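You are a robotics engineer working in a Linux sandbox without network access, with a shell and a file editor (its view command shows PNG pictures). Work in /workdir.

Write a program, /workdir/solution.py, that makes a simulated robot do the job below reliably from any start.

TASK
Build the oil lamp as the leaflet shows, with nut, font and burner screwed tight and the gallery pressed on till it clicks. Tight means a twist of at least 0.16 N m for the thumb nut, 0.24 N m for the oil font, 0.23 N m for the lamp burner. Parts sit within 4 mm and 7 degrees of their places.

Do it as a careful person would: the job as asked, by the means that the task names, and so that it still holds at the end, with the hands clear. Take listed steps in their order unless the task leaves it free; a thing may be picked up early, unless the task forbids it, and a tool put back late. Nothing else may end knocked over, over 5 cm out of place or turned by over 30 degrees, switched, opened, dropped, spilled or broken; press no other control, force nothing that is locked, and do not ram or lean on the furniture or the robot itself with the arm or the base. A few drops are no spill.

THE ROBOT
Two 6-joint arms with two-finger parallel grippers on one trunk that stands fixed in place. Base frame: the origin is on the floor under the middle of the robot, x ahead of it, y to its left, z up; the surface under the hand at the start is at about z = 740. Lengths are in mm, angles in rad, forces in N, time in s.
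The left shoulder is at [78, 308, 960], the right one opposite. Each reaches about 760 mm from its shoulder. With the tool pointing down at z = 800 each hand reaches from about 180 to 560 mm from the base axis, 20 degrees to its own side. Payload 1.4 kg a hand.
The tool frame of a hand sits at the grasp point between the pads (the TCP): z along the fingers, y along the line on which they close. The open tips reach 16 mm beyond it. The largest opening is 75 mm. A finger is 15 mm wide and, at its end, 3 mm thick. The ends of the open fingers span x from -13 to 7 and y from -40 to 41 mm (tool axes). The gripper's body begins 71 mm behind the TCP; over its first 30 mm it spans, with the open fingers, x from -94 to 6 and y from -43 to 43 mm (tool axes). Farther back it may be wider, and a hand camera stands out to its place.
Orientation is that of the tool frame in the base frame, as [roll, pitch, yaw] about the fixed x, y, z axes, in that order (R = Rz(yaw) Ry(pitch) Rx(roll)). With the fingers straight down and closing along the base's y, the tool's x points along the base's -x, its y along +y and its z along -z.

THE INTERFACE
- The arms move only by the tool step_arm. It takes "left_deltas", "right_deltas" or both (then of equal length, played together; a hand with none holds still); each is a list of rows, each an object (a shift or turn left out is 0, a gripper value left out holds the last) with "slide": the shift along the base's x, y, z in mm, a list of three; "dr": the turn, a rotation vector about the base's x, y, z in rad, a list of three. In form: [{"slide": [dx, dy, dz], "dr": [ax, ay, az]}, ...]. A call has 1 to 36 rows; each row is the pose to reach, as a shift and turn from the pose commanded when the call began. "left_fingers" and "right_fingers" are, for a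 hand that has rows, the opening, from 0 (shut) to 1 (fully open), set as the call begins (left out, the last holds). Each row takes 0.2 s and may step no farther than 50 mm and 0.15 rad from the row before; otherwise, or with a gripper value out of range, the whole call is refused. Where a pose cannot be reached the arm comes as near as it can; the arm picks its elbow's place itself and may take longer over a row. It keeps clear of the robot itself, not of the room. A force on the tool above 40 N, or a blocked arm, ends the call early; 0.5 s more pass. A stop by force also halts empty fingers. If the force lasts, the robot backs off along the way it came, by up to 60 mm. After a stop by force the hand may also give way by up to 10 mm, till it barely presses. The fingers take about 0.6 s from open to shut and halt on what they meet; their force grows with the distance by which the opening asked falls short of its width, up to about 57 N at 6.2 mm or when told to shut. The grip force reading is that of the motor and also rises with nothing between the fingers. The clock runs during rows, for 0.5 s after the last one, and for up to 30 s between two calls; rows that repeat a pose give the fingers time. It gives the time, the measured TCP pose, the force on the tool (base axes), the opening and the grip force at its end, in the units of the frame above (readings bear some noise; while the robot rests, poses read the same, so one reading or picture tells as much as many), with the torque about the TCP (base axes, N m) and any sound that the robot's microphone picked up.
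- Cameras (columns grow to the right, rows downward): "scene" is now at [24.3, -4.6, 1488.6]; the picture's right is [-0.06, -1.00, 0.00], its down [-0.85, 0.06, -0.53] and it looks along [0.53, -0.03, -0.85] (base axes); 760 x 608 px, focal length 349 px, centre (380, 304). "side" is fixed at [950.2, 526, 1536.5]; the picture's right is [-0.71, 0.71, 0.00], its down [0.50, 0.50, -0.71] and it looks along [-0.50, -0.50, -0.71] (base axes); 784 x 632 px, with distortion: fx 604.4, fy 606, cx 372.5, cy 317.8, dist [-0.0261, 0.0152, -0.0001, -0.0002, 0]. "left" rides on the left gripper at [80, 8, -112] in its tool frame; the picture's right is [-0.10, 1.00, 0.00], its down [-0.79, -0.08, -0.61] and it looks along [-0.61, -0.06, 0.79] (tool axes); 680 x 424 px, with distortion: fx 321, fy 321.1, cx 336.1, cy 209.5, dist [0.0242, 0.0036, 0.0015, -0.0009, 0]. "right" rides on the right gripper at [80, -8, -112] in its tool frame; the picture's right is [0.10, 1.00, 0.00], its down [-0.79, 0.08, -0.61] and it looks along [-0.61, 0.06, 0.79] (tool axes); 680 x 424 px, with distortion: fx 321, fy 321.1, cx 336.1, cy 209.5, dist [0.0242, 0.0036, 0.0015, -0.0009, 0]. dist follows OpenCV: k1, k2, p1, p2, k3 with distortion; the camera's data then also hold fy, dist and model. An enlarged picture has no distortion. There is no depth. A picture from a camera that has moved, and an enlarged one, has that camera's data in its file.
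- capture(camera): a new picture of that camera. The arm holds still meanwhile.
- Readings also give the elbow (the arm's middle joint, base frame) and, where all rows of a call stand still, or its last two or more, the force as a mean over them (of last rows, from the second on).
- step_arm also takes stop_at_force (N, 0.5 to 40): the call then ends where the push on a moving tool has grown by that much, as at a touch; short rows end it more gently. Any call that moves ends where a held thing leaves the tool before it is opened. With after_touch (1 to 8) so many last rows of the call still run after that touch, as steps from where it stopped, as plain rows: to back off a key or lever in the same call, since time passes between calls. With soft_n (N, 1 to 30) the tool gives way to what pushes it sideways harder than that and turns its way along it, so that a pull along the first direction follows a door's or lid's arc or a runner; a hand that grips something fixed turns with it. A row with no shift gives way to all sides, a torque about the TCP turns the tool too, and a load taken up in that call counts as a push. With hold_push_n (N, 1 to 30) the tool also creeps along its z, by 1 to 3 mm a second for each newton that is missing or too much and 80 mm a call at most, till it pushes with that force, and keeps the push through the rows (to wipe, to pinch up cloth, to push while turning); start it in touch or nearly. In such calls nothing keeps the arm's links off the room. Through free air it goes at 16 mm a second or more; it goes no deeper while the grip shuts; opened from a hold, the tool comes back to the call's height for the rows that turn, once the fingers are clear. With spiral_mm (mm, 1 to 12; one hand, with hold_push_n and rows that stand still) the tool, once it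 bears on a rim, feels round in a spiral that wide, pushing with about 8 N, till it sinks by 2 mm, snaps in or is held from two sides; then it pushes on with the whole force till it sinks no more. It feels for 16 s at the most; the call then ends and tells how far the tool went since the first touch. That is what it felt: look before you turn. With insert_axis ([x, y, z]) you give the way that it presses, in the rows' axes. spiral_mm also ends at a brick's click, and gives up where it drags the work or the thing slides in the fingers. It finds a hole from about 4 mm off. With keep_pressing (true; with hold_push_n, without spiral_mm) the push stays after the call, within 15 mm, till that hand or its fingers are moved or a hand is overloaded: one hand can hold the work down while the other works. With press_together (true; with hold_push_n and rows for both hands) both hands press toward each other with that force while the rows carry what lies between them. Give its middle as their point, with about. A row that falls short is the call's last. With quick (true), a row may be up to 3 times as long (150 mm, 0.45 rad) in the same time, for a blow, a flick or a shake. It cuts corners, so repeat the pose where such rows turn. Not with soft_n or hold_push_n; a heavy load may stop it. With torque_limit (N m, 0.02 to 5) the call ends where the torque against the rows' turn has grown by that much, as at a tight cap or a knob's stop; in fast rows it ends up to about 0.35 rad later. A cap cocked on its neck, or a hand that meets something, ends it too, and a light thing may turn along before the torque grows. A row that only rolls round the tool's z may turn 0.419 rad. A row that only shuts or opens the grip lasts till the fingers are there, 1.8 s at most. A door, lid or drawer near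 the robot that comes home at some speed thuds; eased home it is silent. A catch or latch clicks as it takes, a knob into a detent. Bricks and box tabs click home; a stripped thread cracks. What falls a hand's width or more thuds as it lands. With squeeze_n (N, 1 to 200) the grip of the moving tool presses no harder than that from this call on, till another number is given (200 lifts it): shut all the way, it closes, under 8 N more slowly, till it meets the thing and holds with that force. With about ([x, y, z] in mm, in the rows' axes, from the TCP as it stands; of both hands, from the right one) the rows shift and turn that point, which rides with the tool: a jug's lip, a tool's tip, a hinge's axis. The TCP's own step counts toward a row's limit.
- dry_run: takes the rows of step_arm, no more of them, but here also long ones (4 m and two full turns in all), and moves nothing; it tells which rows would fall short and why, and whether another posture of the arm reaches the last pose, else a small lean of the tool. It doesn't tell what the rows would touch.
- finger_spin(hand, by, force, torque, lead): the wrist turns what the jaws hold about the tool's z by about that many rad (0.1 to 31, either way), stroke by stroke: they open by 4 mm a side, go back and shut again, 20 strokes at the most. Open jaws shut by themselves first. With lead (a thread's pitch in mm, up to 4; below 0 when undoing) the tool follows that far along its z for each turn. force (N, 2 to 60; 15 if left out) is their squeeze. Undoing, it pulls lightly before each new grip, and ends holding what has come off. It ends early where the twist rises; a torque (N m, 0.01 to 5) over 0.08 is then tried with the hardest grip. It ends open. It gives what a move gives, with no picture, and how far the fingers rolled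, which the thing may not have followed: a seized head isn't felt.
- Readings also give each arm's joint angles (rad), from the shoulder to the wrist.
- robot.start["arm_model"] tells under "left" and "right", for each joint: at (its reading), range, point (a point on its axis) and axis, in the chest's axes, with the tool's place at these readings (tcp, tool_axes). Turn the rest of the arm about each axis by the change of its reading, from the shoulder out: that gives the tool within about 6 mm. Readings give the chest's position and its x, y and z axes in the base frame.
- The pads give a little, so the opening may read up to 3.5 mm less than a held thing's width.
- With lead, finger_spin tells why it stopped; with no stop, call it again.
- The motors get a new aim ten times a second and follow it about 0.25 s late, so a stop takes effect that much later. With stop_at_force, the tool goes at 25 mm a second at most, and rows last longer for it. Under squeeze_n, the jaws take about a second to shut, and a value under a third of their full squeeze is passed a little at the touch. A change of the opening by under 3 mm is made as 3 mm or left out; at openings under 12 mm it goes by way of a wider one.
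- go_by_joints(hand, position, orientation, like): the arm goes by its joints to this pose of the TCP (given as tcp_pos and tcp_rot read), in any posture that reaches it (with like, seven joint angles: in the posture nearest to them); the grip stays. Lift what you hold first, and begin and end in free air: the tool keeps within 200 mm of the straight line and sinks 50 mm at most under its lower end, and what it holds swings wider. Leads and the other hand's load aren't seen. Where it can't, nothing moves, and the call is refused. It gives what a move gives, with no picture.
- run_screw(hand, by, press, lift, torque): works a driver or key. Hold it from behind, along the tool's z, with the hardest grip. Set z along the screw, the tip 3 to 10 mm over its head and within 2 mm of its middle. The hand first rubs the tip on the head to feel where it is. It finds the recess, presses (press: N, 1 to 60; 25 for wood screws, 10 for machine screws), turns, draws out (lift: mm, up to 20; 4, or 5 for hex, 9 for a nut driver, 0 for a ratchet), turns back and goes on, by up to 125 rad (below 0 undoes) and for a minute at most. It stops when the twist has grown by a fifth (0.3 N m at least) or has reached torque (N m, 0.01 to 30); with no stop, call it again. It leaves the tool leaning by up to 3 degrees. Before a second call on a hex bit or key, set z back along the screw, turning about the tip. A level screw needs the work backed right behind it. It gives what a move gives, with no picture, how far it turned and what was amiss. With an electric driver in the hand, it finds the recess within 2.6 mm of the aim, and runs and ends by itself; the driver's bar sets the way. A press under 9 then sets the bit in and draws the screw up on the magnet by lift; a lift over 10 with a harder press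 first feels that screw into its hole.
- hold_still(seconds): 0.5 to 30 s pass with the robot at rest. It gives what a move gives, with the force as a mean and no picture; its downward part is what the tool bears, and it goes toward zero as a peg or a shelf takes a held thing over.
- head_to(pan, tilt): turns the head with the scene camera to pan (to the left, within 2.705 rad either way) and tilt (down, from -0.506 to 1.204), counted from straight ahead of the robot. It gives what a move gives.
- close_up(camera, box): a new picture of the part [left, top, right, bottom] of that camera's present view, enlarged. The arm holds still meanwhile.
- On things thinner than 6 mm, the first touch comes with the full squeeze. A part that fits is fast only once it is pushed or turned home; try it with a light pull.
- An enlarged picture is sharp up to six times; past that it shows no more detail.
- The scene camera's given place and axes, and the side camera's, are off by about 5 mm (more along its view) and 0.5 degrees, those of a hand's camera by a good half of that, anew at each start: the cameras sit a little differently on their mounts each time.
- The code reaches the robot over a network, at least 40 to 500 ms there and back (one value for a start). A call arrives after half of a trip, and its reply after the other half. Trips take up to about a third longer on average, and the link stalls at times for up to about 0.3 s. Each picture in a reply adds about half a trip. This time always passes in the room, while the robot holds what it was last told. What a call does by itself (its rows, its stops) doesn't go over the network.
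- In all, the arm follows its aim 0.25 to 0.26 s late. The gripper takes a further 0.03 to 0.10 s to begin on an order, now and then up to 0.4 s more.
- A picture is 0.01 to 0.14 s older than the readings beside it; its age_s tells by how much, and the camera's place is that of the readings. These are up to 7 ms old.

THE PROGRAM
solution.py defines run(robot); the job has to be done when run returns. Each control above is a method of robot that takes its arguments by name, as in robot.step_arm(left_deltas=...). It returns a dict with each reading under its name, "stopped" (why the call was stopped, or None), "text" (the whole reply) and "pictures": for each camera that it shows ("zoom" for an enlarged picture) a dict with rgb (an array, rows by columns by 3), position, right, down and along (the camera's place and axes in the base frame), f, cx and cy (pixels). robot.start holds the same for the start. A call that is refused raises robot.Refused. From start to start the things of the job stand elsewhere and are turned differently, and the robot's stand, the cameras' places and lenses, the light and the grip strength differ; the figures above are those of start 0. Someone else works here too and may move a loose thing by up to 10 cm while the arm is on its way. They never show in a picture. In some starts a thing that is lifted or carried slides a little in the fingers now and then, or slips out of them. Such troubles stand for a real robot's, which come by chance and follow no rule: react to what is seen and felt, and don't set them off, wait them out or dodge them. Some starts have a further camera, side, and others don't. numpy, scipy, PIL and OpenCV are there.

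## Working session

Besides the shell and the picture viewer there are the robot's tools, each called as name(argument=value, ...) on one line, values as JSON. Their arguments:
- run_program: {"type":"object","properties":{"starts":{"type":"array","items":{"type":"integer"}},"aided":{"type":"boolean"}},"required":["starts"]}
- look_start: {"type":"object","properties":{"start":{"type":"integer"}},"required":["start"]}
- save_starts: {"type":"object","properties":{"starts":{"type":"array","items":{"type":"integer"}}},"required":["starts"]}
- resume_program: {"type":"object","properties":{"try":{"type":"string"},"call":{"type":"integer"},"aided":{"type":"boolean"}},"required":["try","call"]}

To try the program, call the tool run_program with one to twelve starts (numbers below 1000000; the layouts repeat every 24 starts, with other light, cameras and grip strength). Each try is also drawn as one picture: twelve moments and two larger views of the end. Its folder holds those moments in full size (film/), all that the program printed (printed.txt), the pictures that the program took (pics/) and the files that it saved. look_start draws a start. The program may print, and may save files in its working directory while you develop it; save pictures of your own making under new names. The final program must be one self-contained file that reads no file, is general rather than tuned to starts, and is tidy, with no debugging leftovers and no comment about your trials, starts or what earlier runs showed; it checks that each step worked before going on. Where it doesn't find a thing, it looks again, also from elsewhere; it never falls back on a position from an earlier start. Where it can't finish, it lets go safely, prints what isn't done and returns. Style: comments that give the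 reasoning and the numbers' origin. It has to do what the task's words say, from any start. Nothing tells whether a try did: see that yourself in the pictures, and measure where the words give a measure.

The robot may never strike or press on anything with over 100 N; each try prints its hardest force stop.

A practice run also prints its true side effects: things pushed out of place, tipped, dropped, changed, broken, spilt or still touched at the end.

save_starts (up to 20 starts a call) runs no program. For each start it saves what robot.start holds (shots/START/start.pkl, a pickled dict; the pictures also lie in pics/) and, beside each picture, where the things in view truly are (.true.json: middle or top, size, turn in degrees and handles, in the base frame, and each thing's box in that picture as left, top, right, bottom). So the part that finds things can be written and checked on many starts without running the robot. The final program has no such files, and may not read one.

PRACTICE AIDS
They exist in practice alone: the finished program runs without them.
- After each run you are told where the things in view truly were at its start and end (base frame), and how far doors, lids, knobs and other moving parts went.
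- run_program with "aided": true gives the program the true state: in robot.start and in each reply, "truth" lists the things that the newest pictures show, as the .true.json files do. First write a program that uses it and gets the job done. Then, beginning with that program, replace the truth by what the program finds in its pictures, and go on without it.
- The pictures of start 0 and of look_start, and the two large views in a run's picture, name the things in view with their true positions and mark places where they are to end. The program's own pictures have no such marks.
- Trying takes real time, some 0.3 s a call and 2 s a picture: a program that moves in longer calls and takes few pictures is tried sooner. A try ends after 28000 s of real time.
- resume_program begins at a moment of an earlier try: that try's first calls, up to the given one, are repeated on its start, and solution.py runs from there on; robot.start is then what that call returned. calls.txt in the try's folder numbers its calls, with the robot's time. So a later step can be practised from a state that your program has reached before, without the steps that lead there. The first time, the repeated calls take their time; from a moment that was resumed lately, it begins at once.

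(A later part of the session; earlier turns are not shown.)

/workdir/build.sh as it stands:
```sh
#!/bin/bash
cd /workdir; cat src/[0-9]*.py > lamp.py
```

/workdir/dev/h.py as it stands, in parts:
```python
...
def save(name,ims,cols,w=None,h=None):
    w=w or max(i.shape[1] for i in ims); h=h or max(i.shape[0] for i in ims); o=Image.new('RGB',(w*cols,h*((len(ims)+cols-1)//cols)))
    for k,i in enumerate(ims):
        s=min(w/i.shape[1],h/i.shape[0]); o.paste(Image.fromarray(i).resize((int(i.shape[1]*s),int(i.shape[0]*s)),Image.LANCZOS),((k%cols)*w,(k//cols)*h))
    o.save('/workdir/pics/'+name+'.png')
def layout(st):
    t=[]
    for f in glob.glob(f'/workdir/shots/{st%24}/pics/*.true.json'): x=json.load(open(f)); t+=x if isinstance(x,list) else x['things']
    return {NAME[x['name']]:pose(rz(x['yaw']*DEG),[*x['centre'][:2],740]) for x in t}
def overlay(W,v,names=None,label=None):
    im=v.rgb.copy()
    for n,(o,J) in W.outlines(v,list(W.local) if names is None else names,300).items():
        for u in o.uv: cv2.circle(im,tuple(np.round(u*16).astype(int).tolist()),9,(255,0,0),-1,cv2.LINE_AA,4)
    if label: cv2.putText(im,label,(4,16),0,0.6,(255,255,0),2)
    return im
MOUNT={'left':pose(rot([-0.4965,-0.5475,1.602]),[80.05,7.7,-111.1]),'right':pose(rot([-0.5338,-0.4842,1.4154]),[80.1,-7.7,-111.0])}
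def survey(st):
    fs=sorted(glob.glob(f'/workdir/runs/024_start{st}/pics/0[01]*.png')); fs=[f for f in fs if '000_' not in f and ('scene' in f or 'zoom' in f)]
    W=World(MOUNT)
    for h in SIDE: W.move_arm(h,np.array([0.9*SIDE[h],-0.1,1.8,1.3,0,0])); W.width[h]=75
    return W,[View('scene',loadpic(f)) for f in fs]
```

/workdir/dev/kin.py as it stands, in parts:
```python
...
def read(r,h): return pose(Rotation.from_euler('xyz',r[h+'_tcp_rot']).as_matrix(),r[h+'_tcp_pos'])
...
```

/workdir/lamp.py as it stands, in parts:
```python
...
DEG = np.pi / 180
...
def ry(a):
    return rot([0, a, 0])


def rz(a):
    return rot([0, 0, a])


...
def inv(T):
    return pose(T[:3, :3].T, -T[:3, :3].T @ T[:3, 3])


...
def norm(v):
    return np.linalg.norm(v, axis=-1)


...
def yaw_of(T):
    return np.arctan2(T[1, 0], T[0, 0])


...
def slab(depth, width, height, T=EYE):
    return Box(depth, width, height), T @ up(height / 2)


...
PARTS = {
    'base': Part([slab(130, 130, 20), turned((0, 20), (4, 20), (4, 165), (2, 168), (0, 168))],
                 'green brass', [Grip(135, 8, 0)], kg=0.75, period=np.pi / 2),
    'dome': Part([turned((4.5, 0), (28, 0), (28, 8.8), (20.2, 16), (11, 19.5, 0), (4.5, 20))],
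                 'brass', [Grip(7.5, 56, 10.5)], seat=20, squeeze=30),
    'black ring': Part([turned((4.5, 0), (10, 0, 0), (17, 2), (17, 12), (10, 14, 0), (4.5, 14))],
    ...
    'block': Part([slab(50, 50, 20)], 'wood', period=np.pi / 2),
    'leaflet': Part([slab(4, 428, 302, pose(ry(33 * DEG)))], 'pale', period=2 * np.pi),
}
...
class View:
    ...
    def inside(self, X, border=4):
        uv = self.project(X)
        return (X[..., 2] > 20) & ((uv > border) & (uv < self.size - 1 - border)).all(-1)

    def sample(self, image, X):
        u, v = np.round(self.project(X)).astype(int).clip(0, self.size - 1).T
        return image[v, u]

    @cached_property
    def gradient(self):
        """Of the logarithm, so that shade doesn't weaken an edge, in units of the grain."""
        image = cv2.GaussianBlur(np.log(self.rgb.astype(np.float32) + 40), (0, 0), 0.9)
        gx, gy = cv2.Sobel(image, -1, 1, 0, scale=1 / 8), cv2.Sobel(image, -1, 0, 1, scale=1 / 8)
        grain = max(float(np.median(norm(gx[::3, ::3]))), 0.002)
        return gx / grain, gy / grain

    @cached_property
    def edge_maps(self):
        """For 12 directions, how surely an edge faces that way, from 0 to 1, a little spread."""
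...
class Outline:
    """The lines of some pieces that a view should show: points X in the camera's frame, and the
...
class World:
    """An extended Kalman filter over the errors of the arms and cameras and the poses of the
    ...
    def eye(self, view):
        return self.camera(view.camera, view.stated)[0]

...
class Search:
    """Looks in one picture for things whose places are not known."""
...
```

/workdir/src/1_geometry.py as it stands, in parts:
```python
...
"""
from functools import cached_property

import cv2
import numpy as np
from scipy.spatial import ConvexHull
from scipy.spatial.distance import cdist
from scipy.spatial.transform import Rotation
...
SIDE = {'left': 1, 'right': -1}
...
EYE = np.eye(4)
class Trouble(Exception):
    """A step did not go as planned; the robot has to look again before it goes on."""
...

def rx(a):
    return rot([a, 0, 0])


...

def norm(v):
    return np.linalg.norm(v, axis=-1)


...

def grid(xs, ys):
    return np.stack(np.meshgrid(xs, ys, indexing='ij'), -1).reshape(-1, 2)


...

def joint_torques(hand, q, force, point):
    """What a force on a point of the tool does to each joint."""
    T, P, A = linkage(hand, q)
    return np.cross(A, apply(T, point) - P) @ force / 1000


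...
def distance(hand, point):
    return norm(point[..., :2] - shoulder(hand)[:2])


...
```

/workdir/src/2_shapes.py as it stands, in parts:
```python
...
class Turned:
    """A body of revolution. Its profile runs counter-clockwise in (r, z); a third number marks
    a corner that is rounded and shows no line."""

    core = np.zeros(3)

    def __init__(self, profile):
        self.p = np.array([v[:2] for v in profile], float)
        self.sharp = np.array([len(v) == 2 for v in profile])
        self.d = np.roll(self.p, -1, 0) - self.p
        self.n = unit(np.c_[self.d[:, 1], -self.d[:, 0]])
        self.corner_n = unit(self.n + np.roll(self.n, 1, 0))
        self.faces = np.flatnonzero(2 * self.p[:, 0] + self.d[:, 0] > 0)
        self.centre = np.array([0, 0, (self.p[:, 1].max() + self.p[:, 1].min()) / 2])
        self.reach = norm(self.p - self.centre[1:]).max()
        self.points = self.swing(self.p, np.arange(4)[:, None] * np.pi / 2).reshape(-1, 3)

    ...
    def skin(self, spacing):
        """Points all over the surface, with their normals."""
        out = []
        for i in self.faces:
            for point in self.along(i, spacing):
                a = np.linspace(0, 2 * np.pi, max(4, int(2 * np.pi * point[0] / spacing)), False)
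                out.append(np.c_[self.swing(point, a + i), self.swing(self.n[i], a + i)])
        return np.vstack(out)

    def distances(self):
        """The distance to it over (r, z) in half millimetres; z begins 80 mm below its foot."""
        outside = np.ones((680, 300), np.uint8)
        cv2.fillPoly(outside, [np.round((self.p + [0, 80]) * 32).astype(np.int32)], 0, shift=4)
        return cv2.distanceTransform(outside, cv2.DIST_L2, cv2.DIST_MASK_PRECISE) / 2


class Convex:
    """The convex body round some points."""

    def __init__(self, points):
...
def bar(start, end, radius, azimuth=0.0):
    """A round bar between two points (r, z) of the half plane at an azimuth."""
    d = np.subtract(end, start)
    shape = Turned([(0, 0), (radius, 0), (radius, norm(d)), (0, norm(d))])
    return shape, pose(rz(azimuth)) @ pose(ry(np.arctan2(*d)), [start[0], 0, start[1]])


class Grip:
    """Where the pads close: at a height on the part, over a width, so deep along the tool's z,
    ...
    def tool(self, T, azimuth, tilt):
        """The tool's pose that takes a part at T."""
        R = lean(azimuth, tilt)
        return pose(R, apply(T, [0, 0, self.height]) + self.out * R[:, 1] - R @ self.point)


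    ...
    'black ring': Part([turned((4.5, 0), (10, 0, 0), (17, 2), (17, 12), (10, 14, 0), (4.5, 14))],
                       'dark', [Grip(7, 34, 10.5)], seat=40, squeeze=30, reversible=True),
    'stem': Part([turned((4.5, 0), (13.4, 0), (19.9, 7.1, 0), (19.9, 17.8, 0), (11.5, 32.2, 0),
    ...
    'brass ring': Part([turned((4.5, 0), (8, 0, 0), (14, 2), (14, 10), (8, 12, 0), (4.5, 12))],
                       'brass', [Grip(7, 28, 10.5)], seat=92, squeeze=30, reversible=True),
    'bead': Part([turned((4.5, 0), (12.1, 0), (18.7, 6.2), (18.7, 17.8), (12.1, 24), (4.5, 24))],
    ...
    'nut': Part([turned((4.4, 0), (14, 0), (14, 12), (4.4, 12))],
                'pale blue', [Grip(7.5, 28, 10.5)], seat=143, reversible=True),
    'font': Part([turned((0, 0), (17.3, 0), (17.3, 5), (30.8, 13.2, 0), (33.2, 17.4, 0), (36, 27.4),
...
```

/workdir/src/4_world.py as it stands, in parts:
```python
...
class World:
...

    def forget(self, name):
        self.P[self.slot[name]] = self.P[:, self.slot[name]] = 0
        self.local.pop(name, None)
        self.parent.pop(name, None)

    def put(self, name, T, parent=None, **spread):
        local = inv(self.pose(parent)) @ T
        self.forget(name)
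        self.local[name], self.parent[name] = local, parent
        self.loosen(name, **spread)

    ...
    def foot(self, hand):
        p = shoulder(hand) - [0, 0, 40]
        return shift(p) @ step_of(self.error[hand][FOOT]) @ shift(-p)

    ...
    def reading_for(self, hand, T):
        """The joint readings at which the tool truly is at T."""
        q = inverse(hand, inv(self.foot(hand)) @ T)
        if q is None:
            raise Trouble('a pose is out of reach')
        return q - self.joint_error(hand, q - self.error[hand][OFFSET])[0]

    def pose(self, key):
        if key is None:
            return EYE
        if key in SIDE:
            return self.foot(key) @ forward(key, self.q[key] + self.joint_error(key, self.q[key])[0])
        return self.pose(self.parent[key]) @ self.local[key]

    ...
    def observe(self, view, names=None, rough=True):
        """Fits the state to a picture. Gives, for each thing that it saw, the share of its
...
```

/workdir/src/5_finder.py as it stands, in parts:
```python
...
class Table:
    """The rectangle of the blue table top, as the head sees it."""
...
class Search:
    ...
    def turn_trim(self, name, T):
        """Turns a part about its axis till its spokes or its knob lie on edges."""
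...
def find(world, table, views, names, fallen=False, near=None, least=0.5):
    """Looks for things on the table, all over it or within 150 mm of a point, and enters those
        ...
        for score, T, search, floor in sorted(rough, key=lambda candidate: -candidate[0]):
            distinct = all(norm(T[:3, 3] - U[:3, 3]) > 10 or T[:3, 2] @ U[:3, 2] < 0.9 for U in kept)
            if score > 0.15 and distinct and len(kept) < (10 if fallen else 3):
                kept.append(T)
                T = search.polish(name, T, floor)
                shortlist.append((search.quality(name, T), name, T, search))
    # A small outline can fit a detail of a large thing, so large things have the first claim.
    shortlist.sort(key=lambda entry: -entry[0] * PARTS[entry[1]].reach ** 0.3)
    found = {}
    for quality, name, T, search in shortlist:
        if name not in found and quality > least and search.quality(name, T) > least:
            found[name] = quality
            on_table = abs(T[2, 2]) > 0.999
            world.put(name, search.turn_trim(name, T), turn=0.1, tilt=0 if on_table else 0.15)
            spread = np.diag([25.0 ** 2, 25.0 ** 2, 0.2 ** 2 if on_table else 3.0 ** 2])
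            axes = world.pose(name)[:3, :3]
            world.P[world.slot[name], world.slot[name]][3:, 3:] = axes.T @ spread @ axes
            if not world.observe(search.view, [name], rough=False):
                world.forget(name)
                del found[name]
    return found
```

```bash
cd /workdir; python - <<'E'
s=open('src/5_finder.py').read()
a=s.index("    found = {}\n    for quality, name, T, search in shortlist:")
s=s[:a]+'''    found = {}
    for quality, name, T, search in shortlist:
        if name not in found and quality > least and search.quality(name, T) > least:
            found[name] = quality, search
            upright = abs(T[2, 2]) > 0.999
            world.put(name, search.turn_trim(name, T), turn=0.1, tilt=0 if upright else 0.15)
            world.stray(name, 15, 0.2 if upright else 3)
    for search in searches:
        world.observe(search.view, [name for name in found if found[name][1] is search])
    return {name: quality for name, (quality, _) in found.items()}


'''
open('src/5_finder.py','w').write(s)
s=open('src/4_world.py').read()
s=s.replace('''    def forget(self, name):''','''    def stray(self, name, across, high=0.0):
        """Allows for a thing having moved across the table, however it lies."""
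        axes = self.pose(name)[:3, :3]
        self.P[self.slot[name], self.slot[name]][3:, 3:] += axes.T @ np.diag([across, across, high]) ** 2 @ axes

    def forget(self, name):''')
open('src/4_world.py','w').write(s)
E
./build.sh; cd dev; cat > e23.py <<'E'
from h import *
ims=[]
for st in map(int,sys.argv[1:]):
    W,V=survey(st); t0=time.process_time(); tb=Table(V[0])
    f=find(W,tb,V[:1],['leaflet'],least=0.3); f|=find(W,tb,V[1:],[n for n in PARTS if n!='leaflet'],least=0.2); L=layout(st)
    E=np.array([W.pose(n)[:2,3]-L[n][:2,3] for n in f if n in L])
    print(st,f'{time.process_time()-t0:.0f}s','missing',[n for n in PARTS if n not in f],'low',{n:round(float(q),2) for n,q in f.items() if q<0.75},'WRONG',{n:(W.pose(n)[:2,3]-L[n][:2,3]) for n in f if n in L and norm(W.pose(n)[:2,3]-L[n][:2,3])>25},
      'yaw',[round(((yaw_of(W.pose(n))-yaw_of(L[n])+PARTS[n].period/2)%PARTS[n].period-PARTS[n].period/2)/DEG) for n in ('base','holder','burner') if n in f],E.mean(0),E.std(0),W.error['scene'][:3]/DEG,W.error['scene'][3:])
    ims.append(overlay(W,V[0])[60:450,60:660])
save('a'+sys.argv[1],ims,3)
E
(python e23.py 24 25 26 27 28 29 & python e23.py 30 31 32 33 34 35; wait)
```

```text
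24 25s missing [] low {} WRONG {} yaw [0, 1, 4] [-11.7   -3.25] [3.43 2.44] [ 0.1  -0.18  0.07] [-9.11 -9.09  2.72]
25 23s missing [] low {} WRONG {} yaw [0, 1, 1] [-8.23 -8.09] [1.22 2.06] [-0.01 -0.26  0.02] [-9.49 -7.61  4.92]
26 21s missing [] low {'base': 0.71} WRONG {} yaw [1, 0, 3] [-5.7   2.34] [1.98 2.36] [-0.55 -0.47  0.08] [-9.55 -4.28  4.07]
27 19s missing [] low {'base': 0.65} WRONG {} yaw [0, 0, 2] [-5.26 -8.04] [1.34 1.91] [ 0.47  0.24 -0.03] [ -5.35 -10.38   5.86]
28 20s missing [] low {'base': 0.72} WRONG {} yaw [0, 0, 1] [-7.22 -2.79] [2.51 2.01] [0.05 0.35 0.1 ] [-4.19 -7.23 -2.13]
29 20s missing [] low {'base': 0.7} WRONG {} yaw [0, 0, 1] [-0.95 -5.84] [1.54 1.89] [ 0.19 -0.14  0.01] [-4.83 -6.79  0.56]
30 21s missing [] low {'base': 0.68} WRONG {} yaw [0, -1, -6] [-0.61 -7.96] [2.04 1.69] [ 0.7   0.15 -0.06] [ -3.5  -11.61  -3.25]
31 23s missing [] low {'shade': 0.71, 'chimney': 0.71} WRONG {} yaw [0, -1, -4] [-14.52  -5.24] [0.99 2.28] [-0.63 -0.25  0.08] [-11.17  -5.46   6.61]
32 24s missing [] low {'base': 0.71} WRONG {} yaw [0, 0, -4] [-9.03 -7.06] [1.   2.64] [ 0.03 -0.22  0.09] [-9.14 -7.14 -3.77]
33 21s missing [] low {'base': 0.67} WRONG {} yaw [0, 0, 1] [-7.81 -5.62] [1.65 1.98] [ 0.11 -0.33  0.  ] [-10.91  -8.72   3.45]
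34 20s missing [] low {} WRONG {'spreader': array([-178.48, -271.38])} yaw [-1, 0, 2] [ -9.82 -19.75] [43.64 65.  ] [0.01 0.17 0.04] [-1.96 -5.33 -0.15]
35 22s missing [] low {} WRONG {} yaw [1, 1, 1] [-2.66 -0.92] [2.54 1.8 ] [-0.03  0.29  0.04] [-2.12 -6.47  2.95]
```

```bash
cd /workdir/dev; cat > e25.py <<'E'
from h import *
from scipy.optimize import minimize
ims=[]
for st in map(int,sys.argv[1:]):
    W,V=survey(st); tb=Table(V[0]); L=layout(st)
    for n,T in L.items(): W.put(n,T,turn=0.02,side=0.3)
    for v in V[1:]: W.observe(v)
    W2=World(MOUNT); W2.q,W2.width=W.q,W.width; W2.error['scene']=W.error['scene']; W2.P*=1e-6
    find(W2,tb,V[:1],['leaflet'],least=0.3); find(W2,tb,V[1:],['block'])
    out=[]
    for n,mk,p0 in (('leaflet',lambda p:[slab(4,p[3],p[4],pose(ry(p[5]*DEG/4)))],[428,302,33*4]),('block',lambda p:[slab(p[3],p[4],p[5])],[50,50,20])):
        T=W2.pose(n); p=np.r_[T[:2,3],yaw_of(T)*200,p0]
        def outl(p,v): return Outline(v,mk(p),inv(W.eye(v))@pose(rz(p[2]/200),[p[0],p[1],740]),most=300)
        def cost(p,vs):
            c=0
            for v in vs:
                o=outl(p,v)
                if len(o)>10:
                    f=np.round(np.arctan2(o.normal[:,1],o.normal[:,0])*12/np.pi).astype(int)%12
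                    from scipy.ndimage import map_coordinates
                    c-=map_coordinates(v.edge_maps,[f,o.uv[:,1],o.uv[:,0]],order=1).mean()
            return c
        vs=[V[0]]*3+[v for v in V[1:] if len(outl(p,v))>30]
        for sc in (6,3,1):
            r=minimize(cost,p,args=(vs,),method='Nelder-Mead',options=dict(initial_simplex=np.vstack([p,p+sc*np.eye(6)]),maxfev=250)); p=r.x
        out.append((p*[1,1,1/200/DEG,1,1,0.25 if n=='leaflet' else 1]).round(1).tolist()+[round(r.fun/len(vs),2)])
        if n=='leaflet':
            im=V[0].rgb.copy()
            for u in outl(p,V[0]).uv: cv2.circle(im,tuple(np.round(u*16).astype(int).tolist()),9,(255,0,0),-1,cv2.LINE_AA,4)
            ims.append(im[30:290,340:640])
    print(st,out,T[:2,3])
save('a'+sys.argv[1],ims,3,600,520)
E
(python e25.py 24 25 26 & python e25.py 30 31 32; wait)
```

```text
24 [[732.7, -267.9, 1.8, 423.6, 303.0, 31.3, np.float64(-0.8)], [531.2, -110.7, -0.5, 50.2, 50.4, 17.5, np.float64(-0.76)]] [ 530.03 -110.6 ]
25 [[713.6, -308.2, -8.6, 423.7, 302.6, 30.7, np.float64(-0.78)], [538.5, -112.0, -0.4, 51.0, 51.6, 7.5, np.float64(-0.79)]] [ 530.13 -110.33]
26 [[740.4, -217.6, -8.5, 424.5, 302.9, 31.7, np.float64(-0.77)], [581.1, -10.4, -0.2, 50.1, 50.4, 18.0, np.float64(-0.76)]] [580.11 -10.47]
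30 [[725.4, -119.8, 0.5, 424.0, 303.3, 31.0, np.float64(-0.82)], [531.2, -10.6, 0.1, 50.0, 50.4, 18.3, np.float64(-0.74)]] [530.36 -10.55]
31 [[779.4, -286.8, 2.5, 423.5, 303.2, 30.2, np.float64(-0.78)], [581.5, -110.5, -0.6, 50.4, 50.5, 17.7, np.float64(-0.75)]] [ 580.15 -110.32]
32 [[740.3, -325.0, -0.4, 423.3, 303.4, 31.8, np.float64(-0.81)], [532.8, -161.3, -0.3, 51.3, 51.0, 15.8, np.float64(-0.74)]] [ 530.28 -161.  ]
```

```bash
cd /workdir; sed -i "s/slab(4, 428, 302, pose(ry(33 \* DEG)))/slab(4, 424, 303, pose(ry(31 * DEG)))/" src/2_shapes.py; ./build.sh; cd dev; (python e23.py 24 25 26 & python e23.py 34 31 32; wait); cat > e24.py <<'E'
from h import *
import lamp
st=int(sys.argv[1]); W,V=survey(st); tb=Table(V[0]); L=layout(st)
oq=Search.quality
def q(s,n,T):
    r=oq(s,n,T)
    if n=='spreader': print(n,T[:2,3],round(r,2),'OK' if n in L and norm(T[:2,3]-L[n][:2,3])<20 else '')
    return r
Search.quality=q
f=find(W,tb,V[1:],[n for n in PARTS if n!='leaflet'],least=0.2)
print(L['spreader'][:2,3])
save('a',[overlay(W,v) for v in V[1:]],4,480,384)
E
python e24.py 34
```

```text
24 25s missing [] low {'spreader': 0.67} WRONG {'spreader': array([-178.22,  412.12])} yaw [0, 1, 3] [-17.76  28.69] [41.52 99.03] [ 0.2  -0.2   0.01] [-4.86 -3.62  2.91]
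25 22s missing [] low {} WRONG {} yaw [-1, 0, 0] [-3.87 -2.69] [1.45 2.02] [ 0.05 -0.34 -0.01] [-6.18 -2.93  4.25]
26 22s missing [] low {} WRONG {} yaw [1, 0, 3] [-2.27  7.81] [1.85 2.51] [-0.46 -0.51  0.07] [-7.03 -0.04  4.07]
34 23s missing [] low {} WRONG {'spreader': array([-177.49, -268.51])} yaw [-1, 0, 1] [ -8.74 -16.84] [43.66 65.01] [0.04 0.15 0.04] [-1.17 -2.82 -0.17]
31 23s missing [] low {} WRONG {} yaw [0, -1, -4] [-9.37  1.02] [1.31 2.34] [-0.51 -0.27  0.06] [-6.71 -0.6   6.8 ]
32 24s missing [] low {} WRONG {} yaw [0, 0, -4] [-3.98 -1.79] [1.27 2.66] [ 0.11 -0.32  0.01] [-5.45 -2.44 -4.36]
spreader [262.45 -31.37] 0.82 
spreader [435.65 401.87] 0.7 
spreader [445.39 237.66] 0.86 OK
spreader [445.39 237.66] 0.86 OK
[437. 235.]
```

View /workdir/pics/a.png

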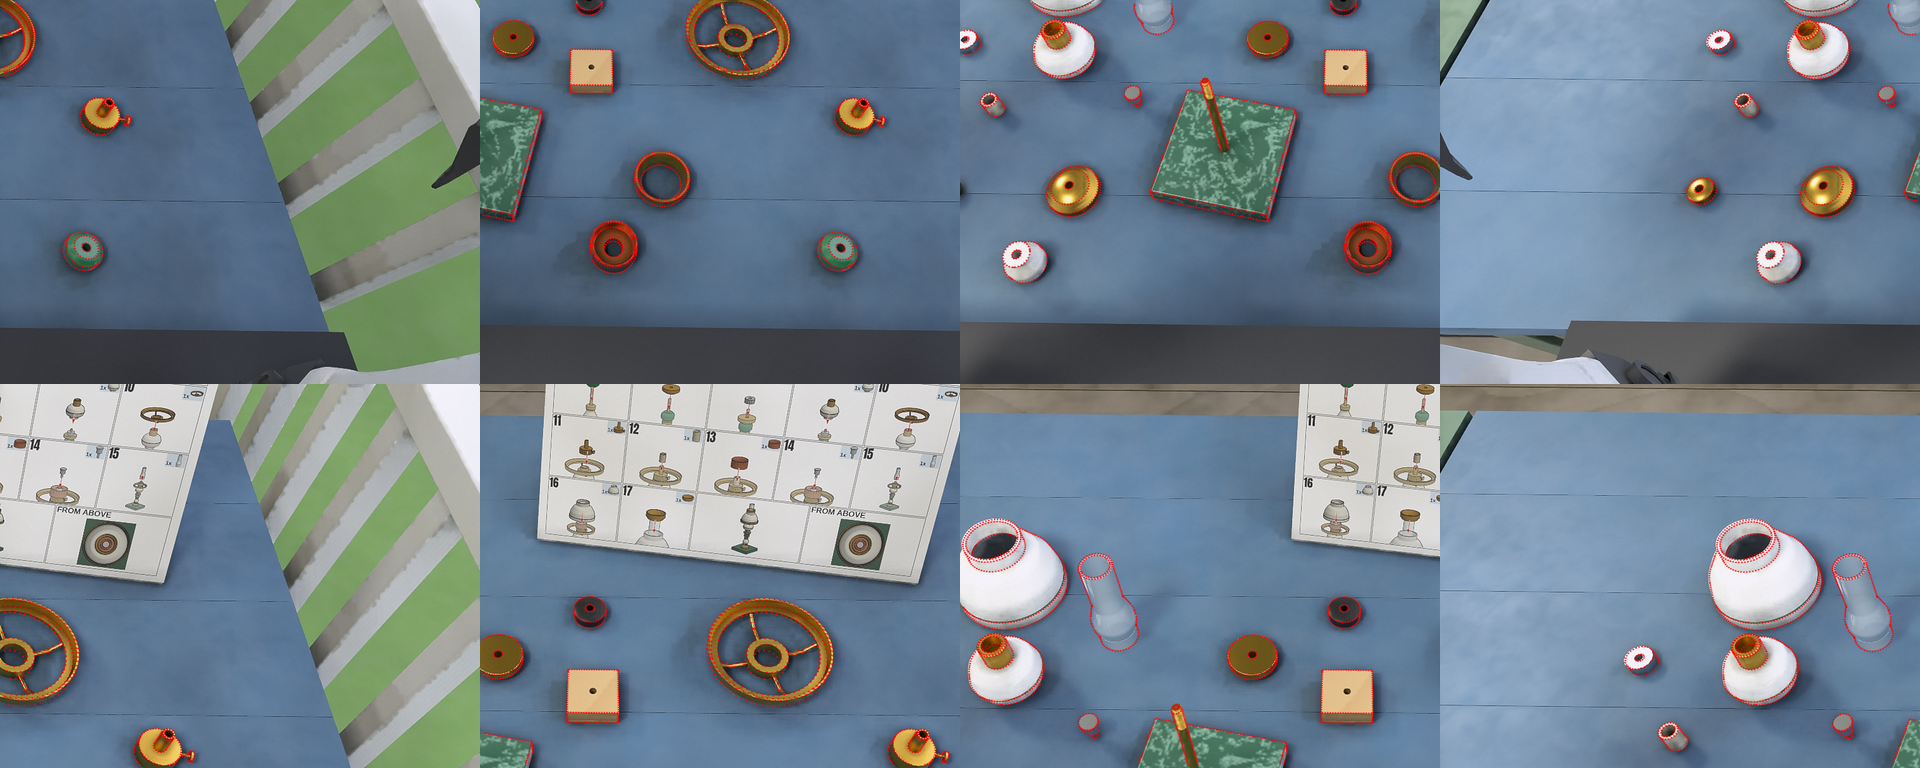

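```bash
cd /workdir; python - <<'E'
s=open('src/1_geometry.py').read()
a=s.index("def rx(a):"); b=s.index("def norm(v):")
s=s[:a]+'''def axis_turn(k, angle):
    """The rotation about the k-th axis. Like most of what follows, it also takes arrays."""
    R = np.zeros(np.shape(angle) + (3, 3))
    i, j, c, s = (k + 1) % 3, (k + 2) % 3, np.cos(angle), np.sin(angle)
    R[..., k, k], R[..., i, i], R[..., j, j], R[..., i, j], R[..., j, i] = 1, c, c, -s, s
    return R


rx, ry, rz = [partial(axis_turn, k) for k in range(3)]


def pose(R, p=0):
    T = np.zeros(np.broadcast_shapes(R.shape[:-2], np.shape(p)[:-1]) + (4, 4))
    T[..., :3, :3], T[..., :3, 3], T[..., 3, 3] = R, p, 1
    return T


def shift(p):
    return pose(EYE[:3, :3], p)


def up(dz):
    return shift(np.multiply.outer(dz, EYE[2, :3]))


def spin(angle):
    return pose(rz(angle))


def inv(T):
    return pose(T[:3, :3].T, -T[:3, :3].T @ T[:3, 3])


def apply(T, points):
    return np.asarray(points) @ T[:3, :3].T + T[:3, 3]


'''+s[b:]
s=s.replace("from functools import cached_property\n","from functools import cached_property, partial\n")
s=s.replace("from scipy.spatial import ConvexHull\n","from scipy.sparse.csgraph import dijkstra\nfrom scipy.spatial import ConvexHull\n")
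a=s.index("def grid(xs, ys):"); b=s.index("def joint_torques(")
s=s[:a]+'''def wrap(angle):
    return (angle + np.pi) % (2 * np.pi) - np.pi


def grid(*values):
    """Each combination of the values, as a row."""
    return np.stack(np.meshgrid(*values, indexing='ij'), -1).reshape(-1, len(values))


# ---------------------------------------------------------------------------- the arms' build

# Link lengths and joint ranges as in robot.start['arm_model'], without its idle third joint.
UPPER_ARM, FOREARM, CRANK, WRIST_LINK = 264.0, np.hypot(245, 60), np.arctan2(60, 245), 74.0
WRIST = np.array([-44.0, 0, -166.3])
LOWEST = np.array([-2.58, -1.536, CRANK + 0.12, -1.536, -1.536, -2.059])
HIGHEST = np.array([2.58, 2.059, 3.054, 1.536, 1.536, 2.059])
# N m per rad, measured as the joints' lag behind their command under known loads.
STIFFNESS = np.array([80.0, 80, 80, 10, 10, 10])


def shoulder(hand):
    return np.array([60.0, 300 * SIDE[hand], 960])


def linkage(hand, q):
    """The tool's pose, and a point on each joint's axis with that axis."""
    pan, lift, elbow, pitch, yaw, roll = np.moveaxis(q, -1, 0)
    Z = rz(pan)
    p1 = shoulder(hand) + 20 * Z[..., 0]
    p2 = p1 + UPPER_ARM * (Z @ ry(lift))[..., 2]
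    p3 = p2 + FOREARM * (Z @ ry(lift + elbow - CRANK))[..., 2]
    R3 = Z @ ry(lift + elbow + pitch)
    p4 = p3 + WRIST_LINK * R3[..., 2]
    R = R3 @ rx(yaw) @ rz(roll)
    axes = np.stack([Z[..., 2], Z[..., 1], Z[..., 1], Z[..., 1], R3[..., 0], R[..., 2]], -2)
    return pose(R, p4 - R @ WRIST), np.stack([shoulder(hand) + 0 * p1, p1, p2, p3, p4, p4], -2), axes


def forward(hand, q):
    return linkage(hand, q)[0]


def inverse(hand, T):
    """The joint angles of a tool pose, elbow up. If it is too far, the elbow is straight."""
    x, y, z = np.moveaxis(T[..., :3, 3] + T[..., :3, :3] @ WRIST - shoulder(hand), -1, 0)
    pan = np.arctan2(y, x)
    M = rz(-pan) @ T[..., :3, :3]
    pitch = np.arctan2(M[..., 0, 2], M[..., 2, 2]) % (2 * np.pi)
    out, high = np.hypot(x, y) - 20 - WRIST_LINK * np.sin(pitch), z - WRIST_LINK * np.cos(pitch)
    c = np.clip((out ** 2 + high ** 2 - UPPER_ARM ** 2 - FOREARM ** 2) / (2 * UPPER_ARM * FOREARM), -1, 1)
    bend = np.arccos(c)
    lift = np.arctan2(out, high) - np.arctan2(FOREARM * np.sin(bend), UPPER_ARM + FOREARM * c)
    return np.stack([pan, lift, bend + CRANK, pitch - lift - bend - CRANK,
                     np.arcsin(np.clip(-M[..., 1, 2], -1, 1)), np.arctan2(M[..., 1, 0], M[..., 1, 1])], -1)


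def in_range(q, margin=0.05):
    return ((q > LOWEST + margin) & (q < HIGHEST - margin)).all(-1)


'''+s[b:]
open('src/1_geometry.py','w').write(s)

s=open('src/2_shapes.py').read()
s=s.replace('''    core = np.zeros(3)

    def __init__(self, profile):''','''    def __init__(self, profile):''')
s=s.replace('''    def distances(self):
''','''    @cached_property
    def distances(self):
''')
s=s.replace('''cv2.DIST_MASK_PRECISE) / 2
''','''cv2.DIST_MASK_PRECISE) / 2

    def gap(self, X):
        return self.distances[(2 * X[:, 2] + 160.5).clip(0, 679).astype(int),
                              (2 * np.hypot(X[:, 0], X[:, 1]) + 0.5).clip(0, 299).astype(int)]
''')
s=s.replace('''        return np.vstack(out)


def turned(*profile):''','''        return np.vstack(out)

    def gap(self, X):
        return norm((np.abs(X) - self.core).clip(0))


def turned(*profile):''')
s=s.replace("return shape, pose(rz(azimuth)) @ pose(","return shape, spin(azimuth) @ pose(")
s=s.replace("self.out * R[:, 1] - R @ self.point","self.out * R[..., 1] - R @ self.point")
s=s.replace("[Grip(7, 34, 10.5)]","[Grip(8, 34, 10.5)]").replace("[Grip(7, 28, 10.5)]","[Grip(7.5, 28, 10.5)]")
open('src/2_shapes.py','w').write(s)

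s=open('src/4_world.py').read()
s=s.replace('''        q = inverse(hand, inv(self.foot(hand)) @ T)
        if q is None:
            raise Trouble('a pose is out of reach')
''','''        q = inverse(hand, inv(self.foot(hand)) @ T)
''')
open('src/4_world.py','w').write(s)
E
grep -n "pose(rz(" src/*.py; cat runs/023_start5/printed.txt | head -40; cd dev; python - <<'E'
from h import *
for st in range(12):
    L=layout(st); b=L['base'][:2,3]; print(st,b,round(yaw_of(L['base'])/DEG),[round(distance(h,b)) for h in SIDE], sorted([(round(norm(T[:2,3]-[400,0])-PARTS[n].radius),n) for n,T in L.items() if n!='base'])[:4])
E
```

```text
src/1_geometry.py:70:    return pose(rz(angle))
src/1_geometry.py:122:    return pose(rz(np.arctan2(T[1, 0] - T[0, 1], T[0, 0] + T[1, 1])), T[:3, 3])
src/5_finder.py:38:        self.T = pose(rz((angle - 90 * quarters) * DEG), [*middle, TABLE])
src/5_finder.py:152:            seen = self.back @ T @ pose(rz(angle))
src/5_finder.py:156:        return T @ pose(rz(max(np.arange(0, part.period, 3 * DEG), key=fit))) if part.trim else T
resync [-0.59  1.97 -5.34  5.37  0.73 -0.53] 896.1
pick gallery left tilt 28 sup 0.80 0.83 0.84 e [-0.03  0.56  0.24] w 46.2 46.2 F 56.0 moved [-0.11  0.98  0.06] [-0.77  0.76 -0.46]
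[gallery_held call 563 t 913]
 aligned [0.64 0.79] [-1.06 -0.14  0.35] sig [0.34 0.37 0.3 ] tilt [-0.1 -0. ]
  in [-0.2 -0.2 -7. ] [1.7, -0.6, 0.8]
  seen [0.35 0.78] [ 0.7  0.1 -7.5] [-0.2 -0.1] None
  low [  0.4  -0.5 235.8] [0.3 0.4] [-0.4, 0.2, 3.3]
  seen [0.59 0.74] [  0.6   0.1 235.5] [0.4 1.4]
 e [ 0.27  0.45 -0.79] 23.5
[ 0.11 -0.64  8.37] [2.7, -1.6, 5.1]
4 [ 0.05 -0.2   8.23] [-1.8, 0.9, 4.0]
8 [0.2  0.06 7.76] [1.9, -1.0, 10.6]
12 [-0.22  0.36  7.34] [-2.4, 1.7, 10.7]
16 [-0.76  0.99  5.77] [-1.1, 1.5, 15.9] heard: snap
  done gallery 0.68 [  0.2  -0.1 235.1] [0.3 0.2] None None (array([0.2, 1.1, 0.2]), np.float64(0.3), 0)
[gallery call 605 t 957]
pick chimney left tilt 28 sup 0.77 0.89 0.72 e [ 0.38 -0.09  0.77] w 29.9 29.9 F 56.0 moved [ 0.49 -0.65 -0.26] [-0.98  0.01  0.13]
[chimney_held call 614 t 972]
 aligned [0.72 0.68] [-0.22 -0.36 -0.27] sig [0.4  0.4  0.31] tilt [-0.1  0.2]
  in [-0.8  0.7 -7.1] [2.1, -0.8, 1.8]
  seen [0.   0.63] [-0.6  1.  -7.3] [-0.1 -0.1] (array([-0.5,  0.4,  0.9]), np.float64(0.4), 0)
  low [ -0.1  -0.7 242.9] [0.5 0.3] [1.6, -0.7, 4.1]
  seen [0.57 0.52] [  0.7  -0.3 242.2] [0.3 0.5]
  done chimney 0.63 [  0.4   0.2 240. ] [ 0.  -0.6] (array([-0.2,  1.1, -1.8]), np.float64(0.6), 0) [982.0, 1094.0] (array([0.2, 1.4, 0.1]), np.float64(0.3), 0)
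[chimney call 640 t 1000]
pick shade left tilt 40 sup 0.80 0.75 0.90 e [-0.09  0.12 -0.84] w 57.0 57.0 F 55.4 moved [ 0.06 -0.08 -0.05] [ 0.06  0.75 -1.  ]
[shade_held call 654 t 1020]
 aligned [0.51 0.  ] [0.31 0.06 0.39] sig [0.36 0.43 0.34] tilt [-0.2  0.1]
  in [-0.8  1.  -3.1] [1.2, -0.7, 0.8]
  seen [0.81 0.76] [-0.7  1.5 -5.1] [1.5 0.9] (array([-0.7,  1. ,  0.7]), np.float64(1.7), 2)
  low [ -1.1  -1.2 225.8] [0.8 0.6] [2.3, -0.8, 2.3]
  seen [0.8  0.72] [ -0.2  -0.1 225.2] [0.5 0.3]
  done shade 0.68 [ -0.1   0.2 225. ] [ 0.  -0.3] (array([0.1, 1. , 1.2]), np.float64(0.2), 0) [964.0, 1040.0] (array([0.1, 1.5, 0.2]), np.float64(0.2), 0)
[shade call 683 t 1052]
pick crown left tilt 28 sup 0.90 0.96 0.91 e [0.2  0.92 0.26] w 56.8 56.8 F 55.5 moved [-0.09 -0.44  0.05] [-1.58  0.73  0.49]
[crown_held call 697 t 1073]
 aligned [0.3  0.74] [-0.41 -0.04  0.38] sig [0.35 0.35 0.27] tilt [ 0.  -0.1]
  in [-0.9 -0.8 -3.1] [6.4, -1.9, 6.4]
  seen [0.5  0.65] [ 0.1  0.2 -3.7] [0.4 0.3] (array([ 0.3,  0.6, -0.2]), np.float64(0.5), 1)
  low [ -1.9  -1.8 296.4] [1.1 1. ] [3.6, -1.0, 4.5]
0 [593.  67.] -72 [582, 647] [(48, 'black ring'), (118, 'bead'), (159, 'font'), (211, 'cup')]
1 [466.  24.] -92 [491, 519] [(85, 'crown'), (97, 'chimney'), (127, 'font'), (141, 'cup')]
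2 [545. 199.] 173 [495, 696] [(-11, 'cup'), (61, 'font'), (67, 'burner'), (68, 'bead')]
3 [411. 117.] 169 [396, 545] [(9, 'burner'), (130, 'spreader'), (188, 'holder'), (214, 'crown')]
4 [541. 111.] -172 [517, 633] [(43, 'burner'), (129, 'brass ring'), (158, 'nut'), (206, 'black ring')]
5 [394. 198.] 125 [349, 600] [(33, 'bead'), (36, 'crown'), (49, 'burner'), (108, 'black ring')]
6 [480. 140.] -90 [449, 608] [(64, 'bead'), (71, 'cup'), (136, 'black ring'), (177, 'holder')]
7 [628.  58.] -86 [617, 671] [(37, 'bead'), (64, 'burner'), (69, 'font'), (94, 'brass ring')]
8 [426.   9.] -6 [468, 479] [(87, 'chimney'), (125, 'cup'), (130, 'brass ring'), (135, 'nut')]
9 [710.  98.] -104 [681, 762] [(20, 'burner'), (102, 'bead'), (130, 'spreader'), (151, 'brass ring')]
10 [372. 123.] 169 [359, 526] [(76, 'crown'), (128, 'cup'), (166, 'holder'), (170, 'black ring')]
11 [478.  40.] -90 [492, 539] [(19, 'chimney'), (24, 'burner'), (139, 'bead'), (151, 'spreader')]
```

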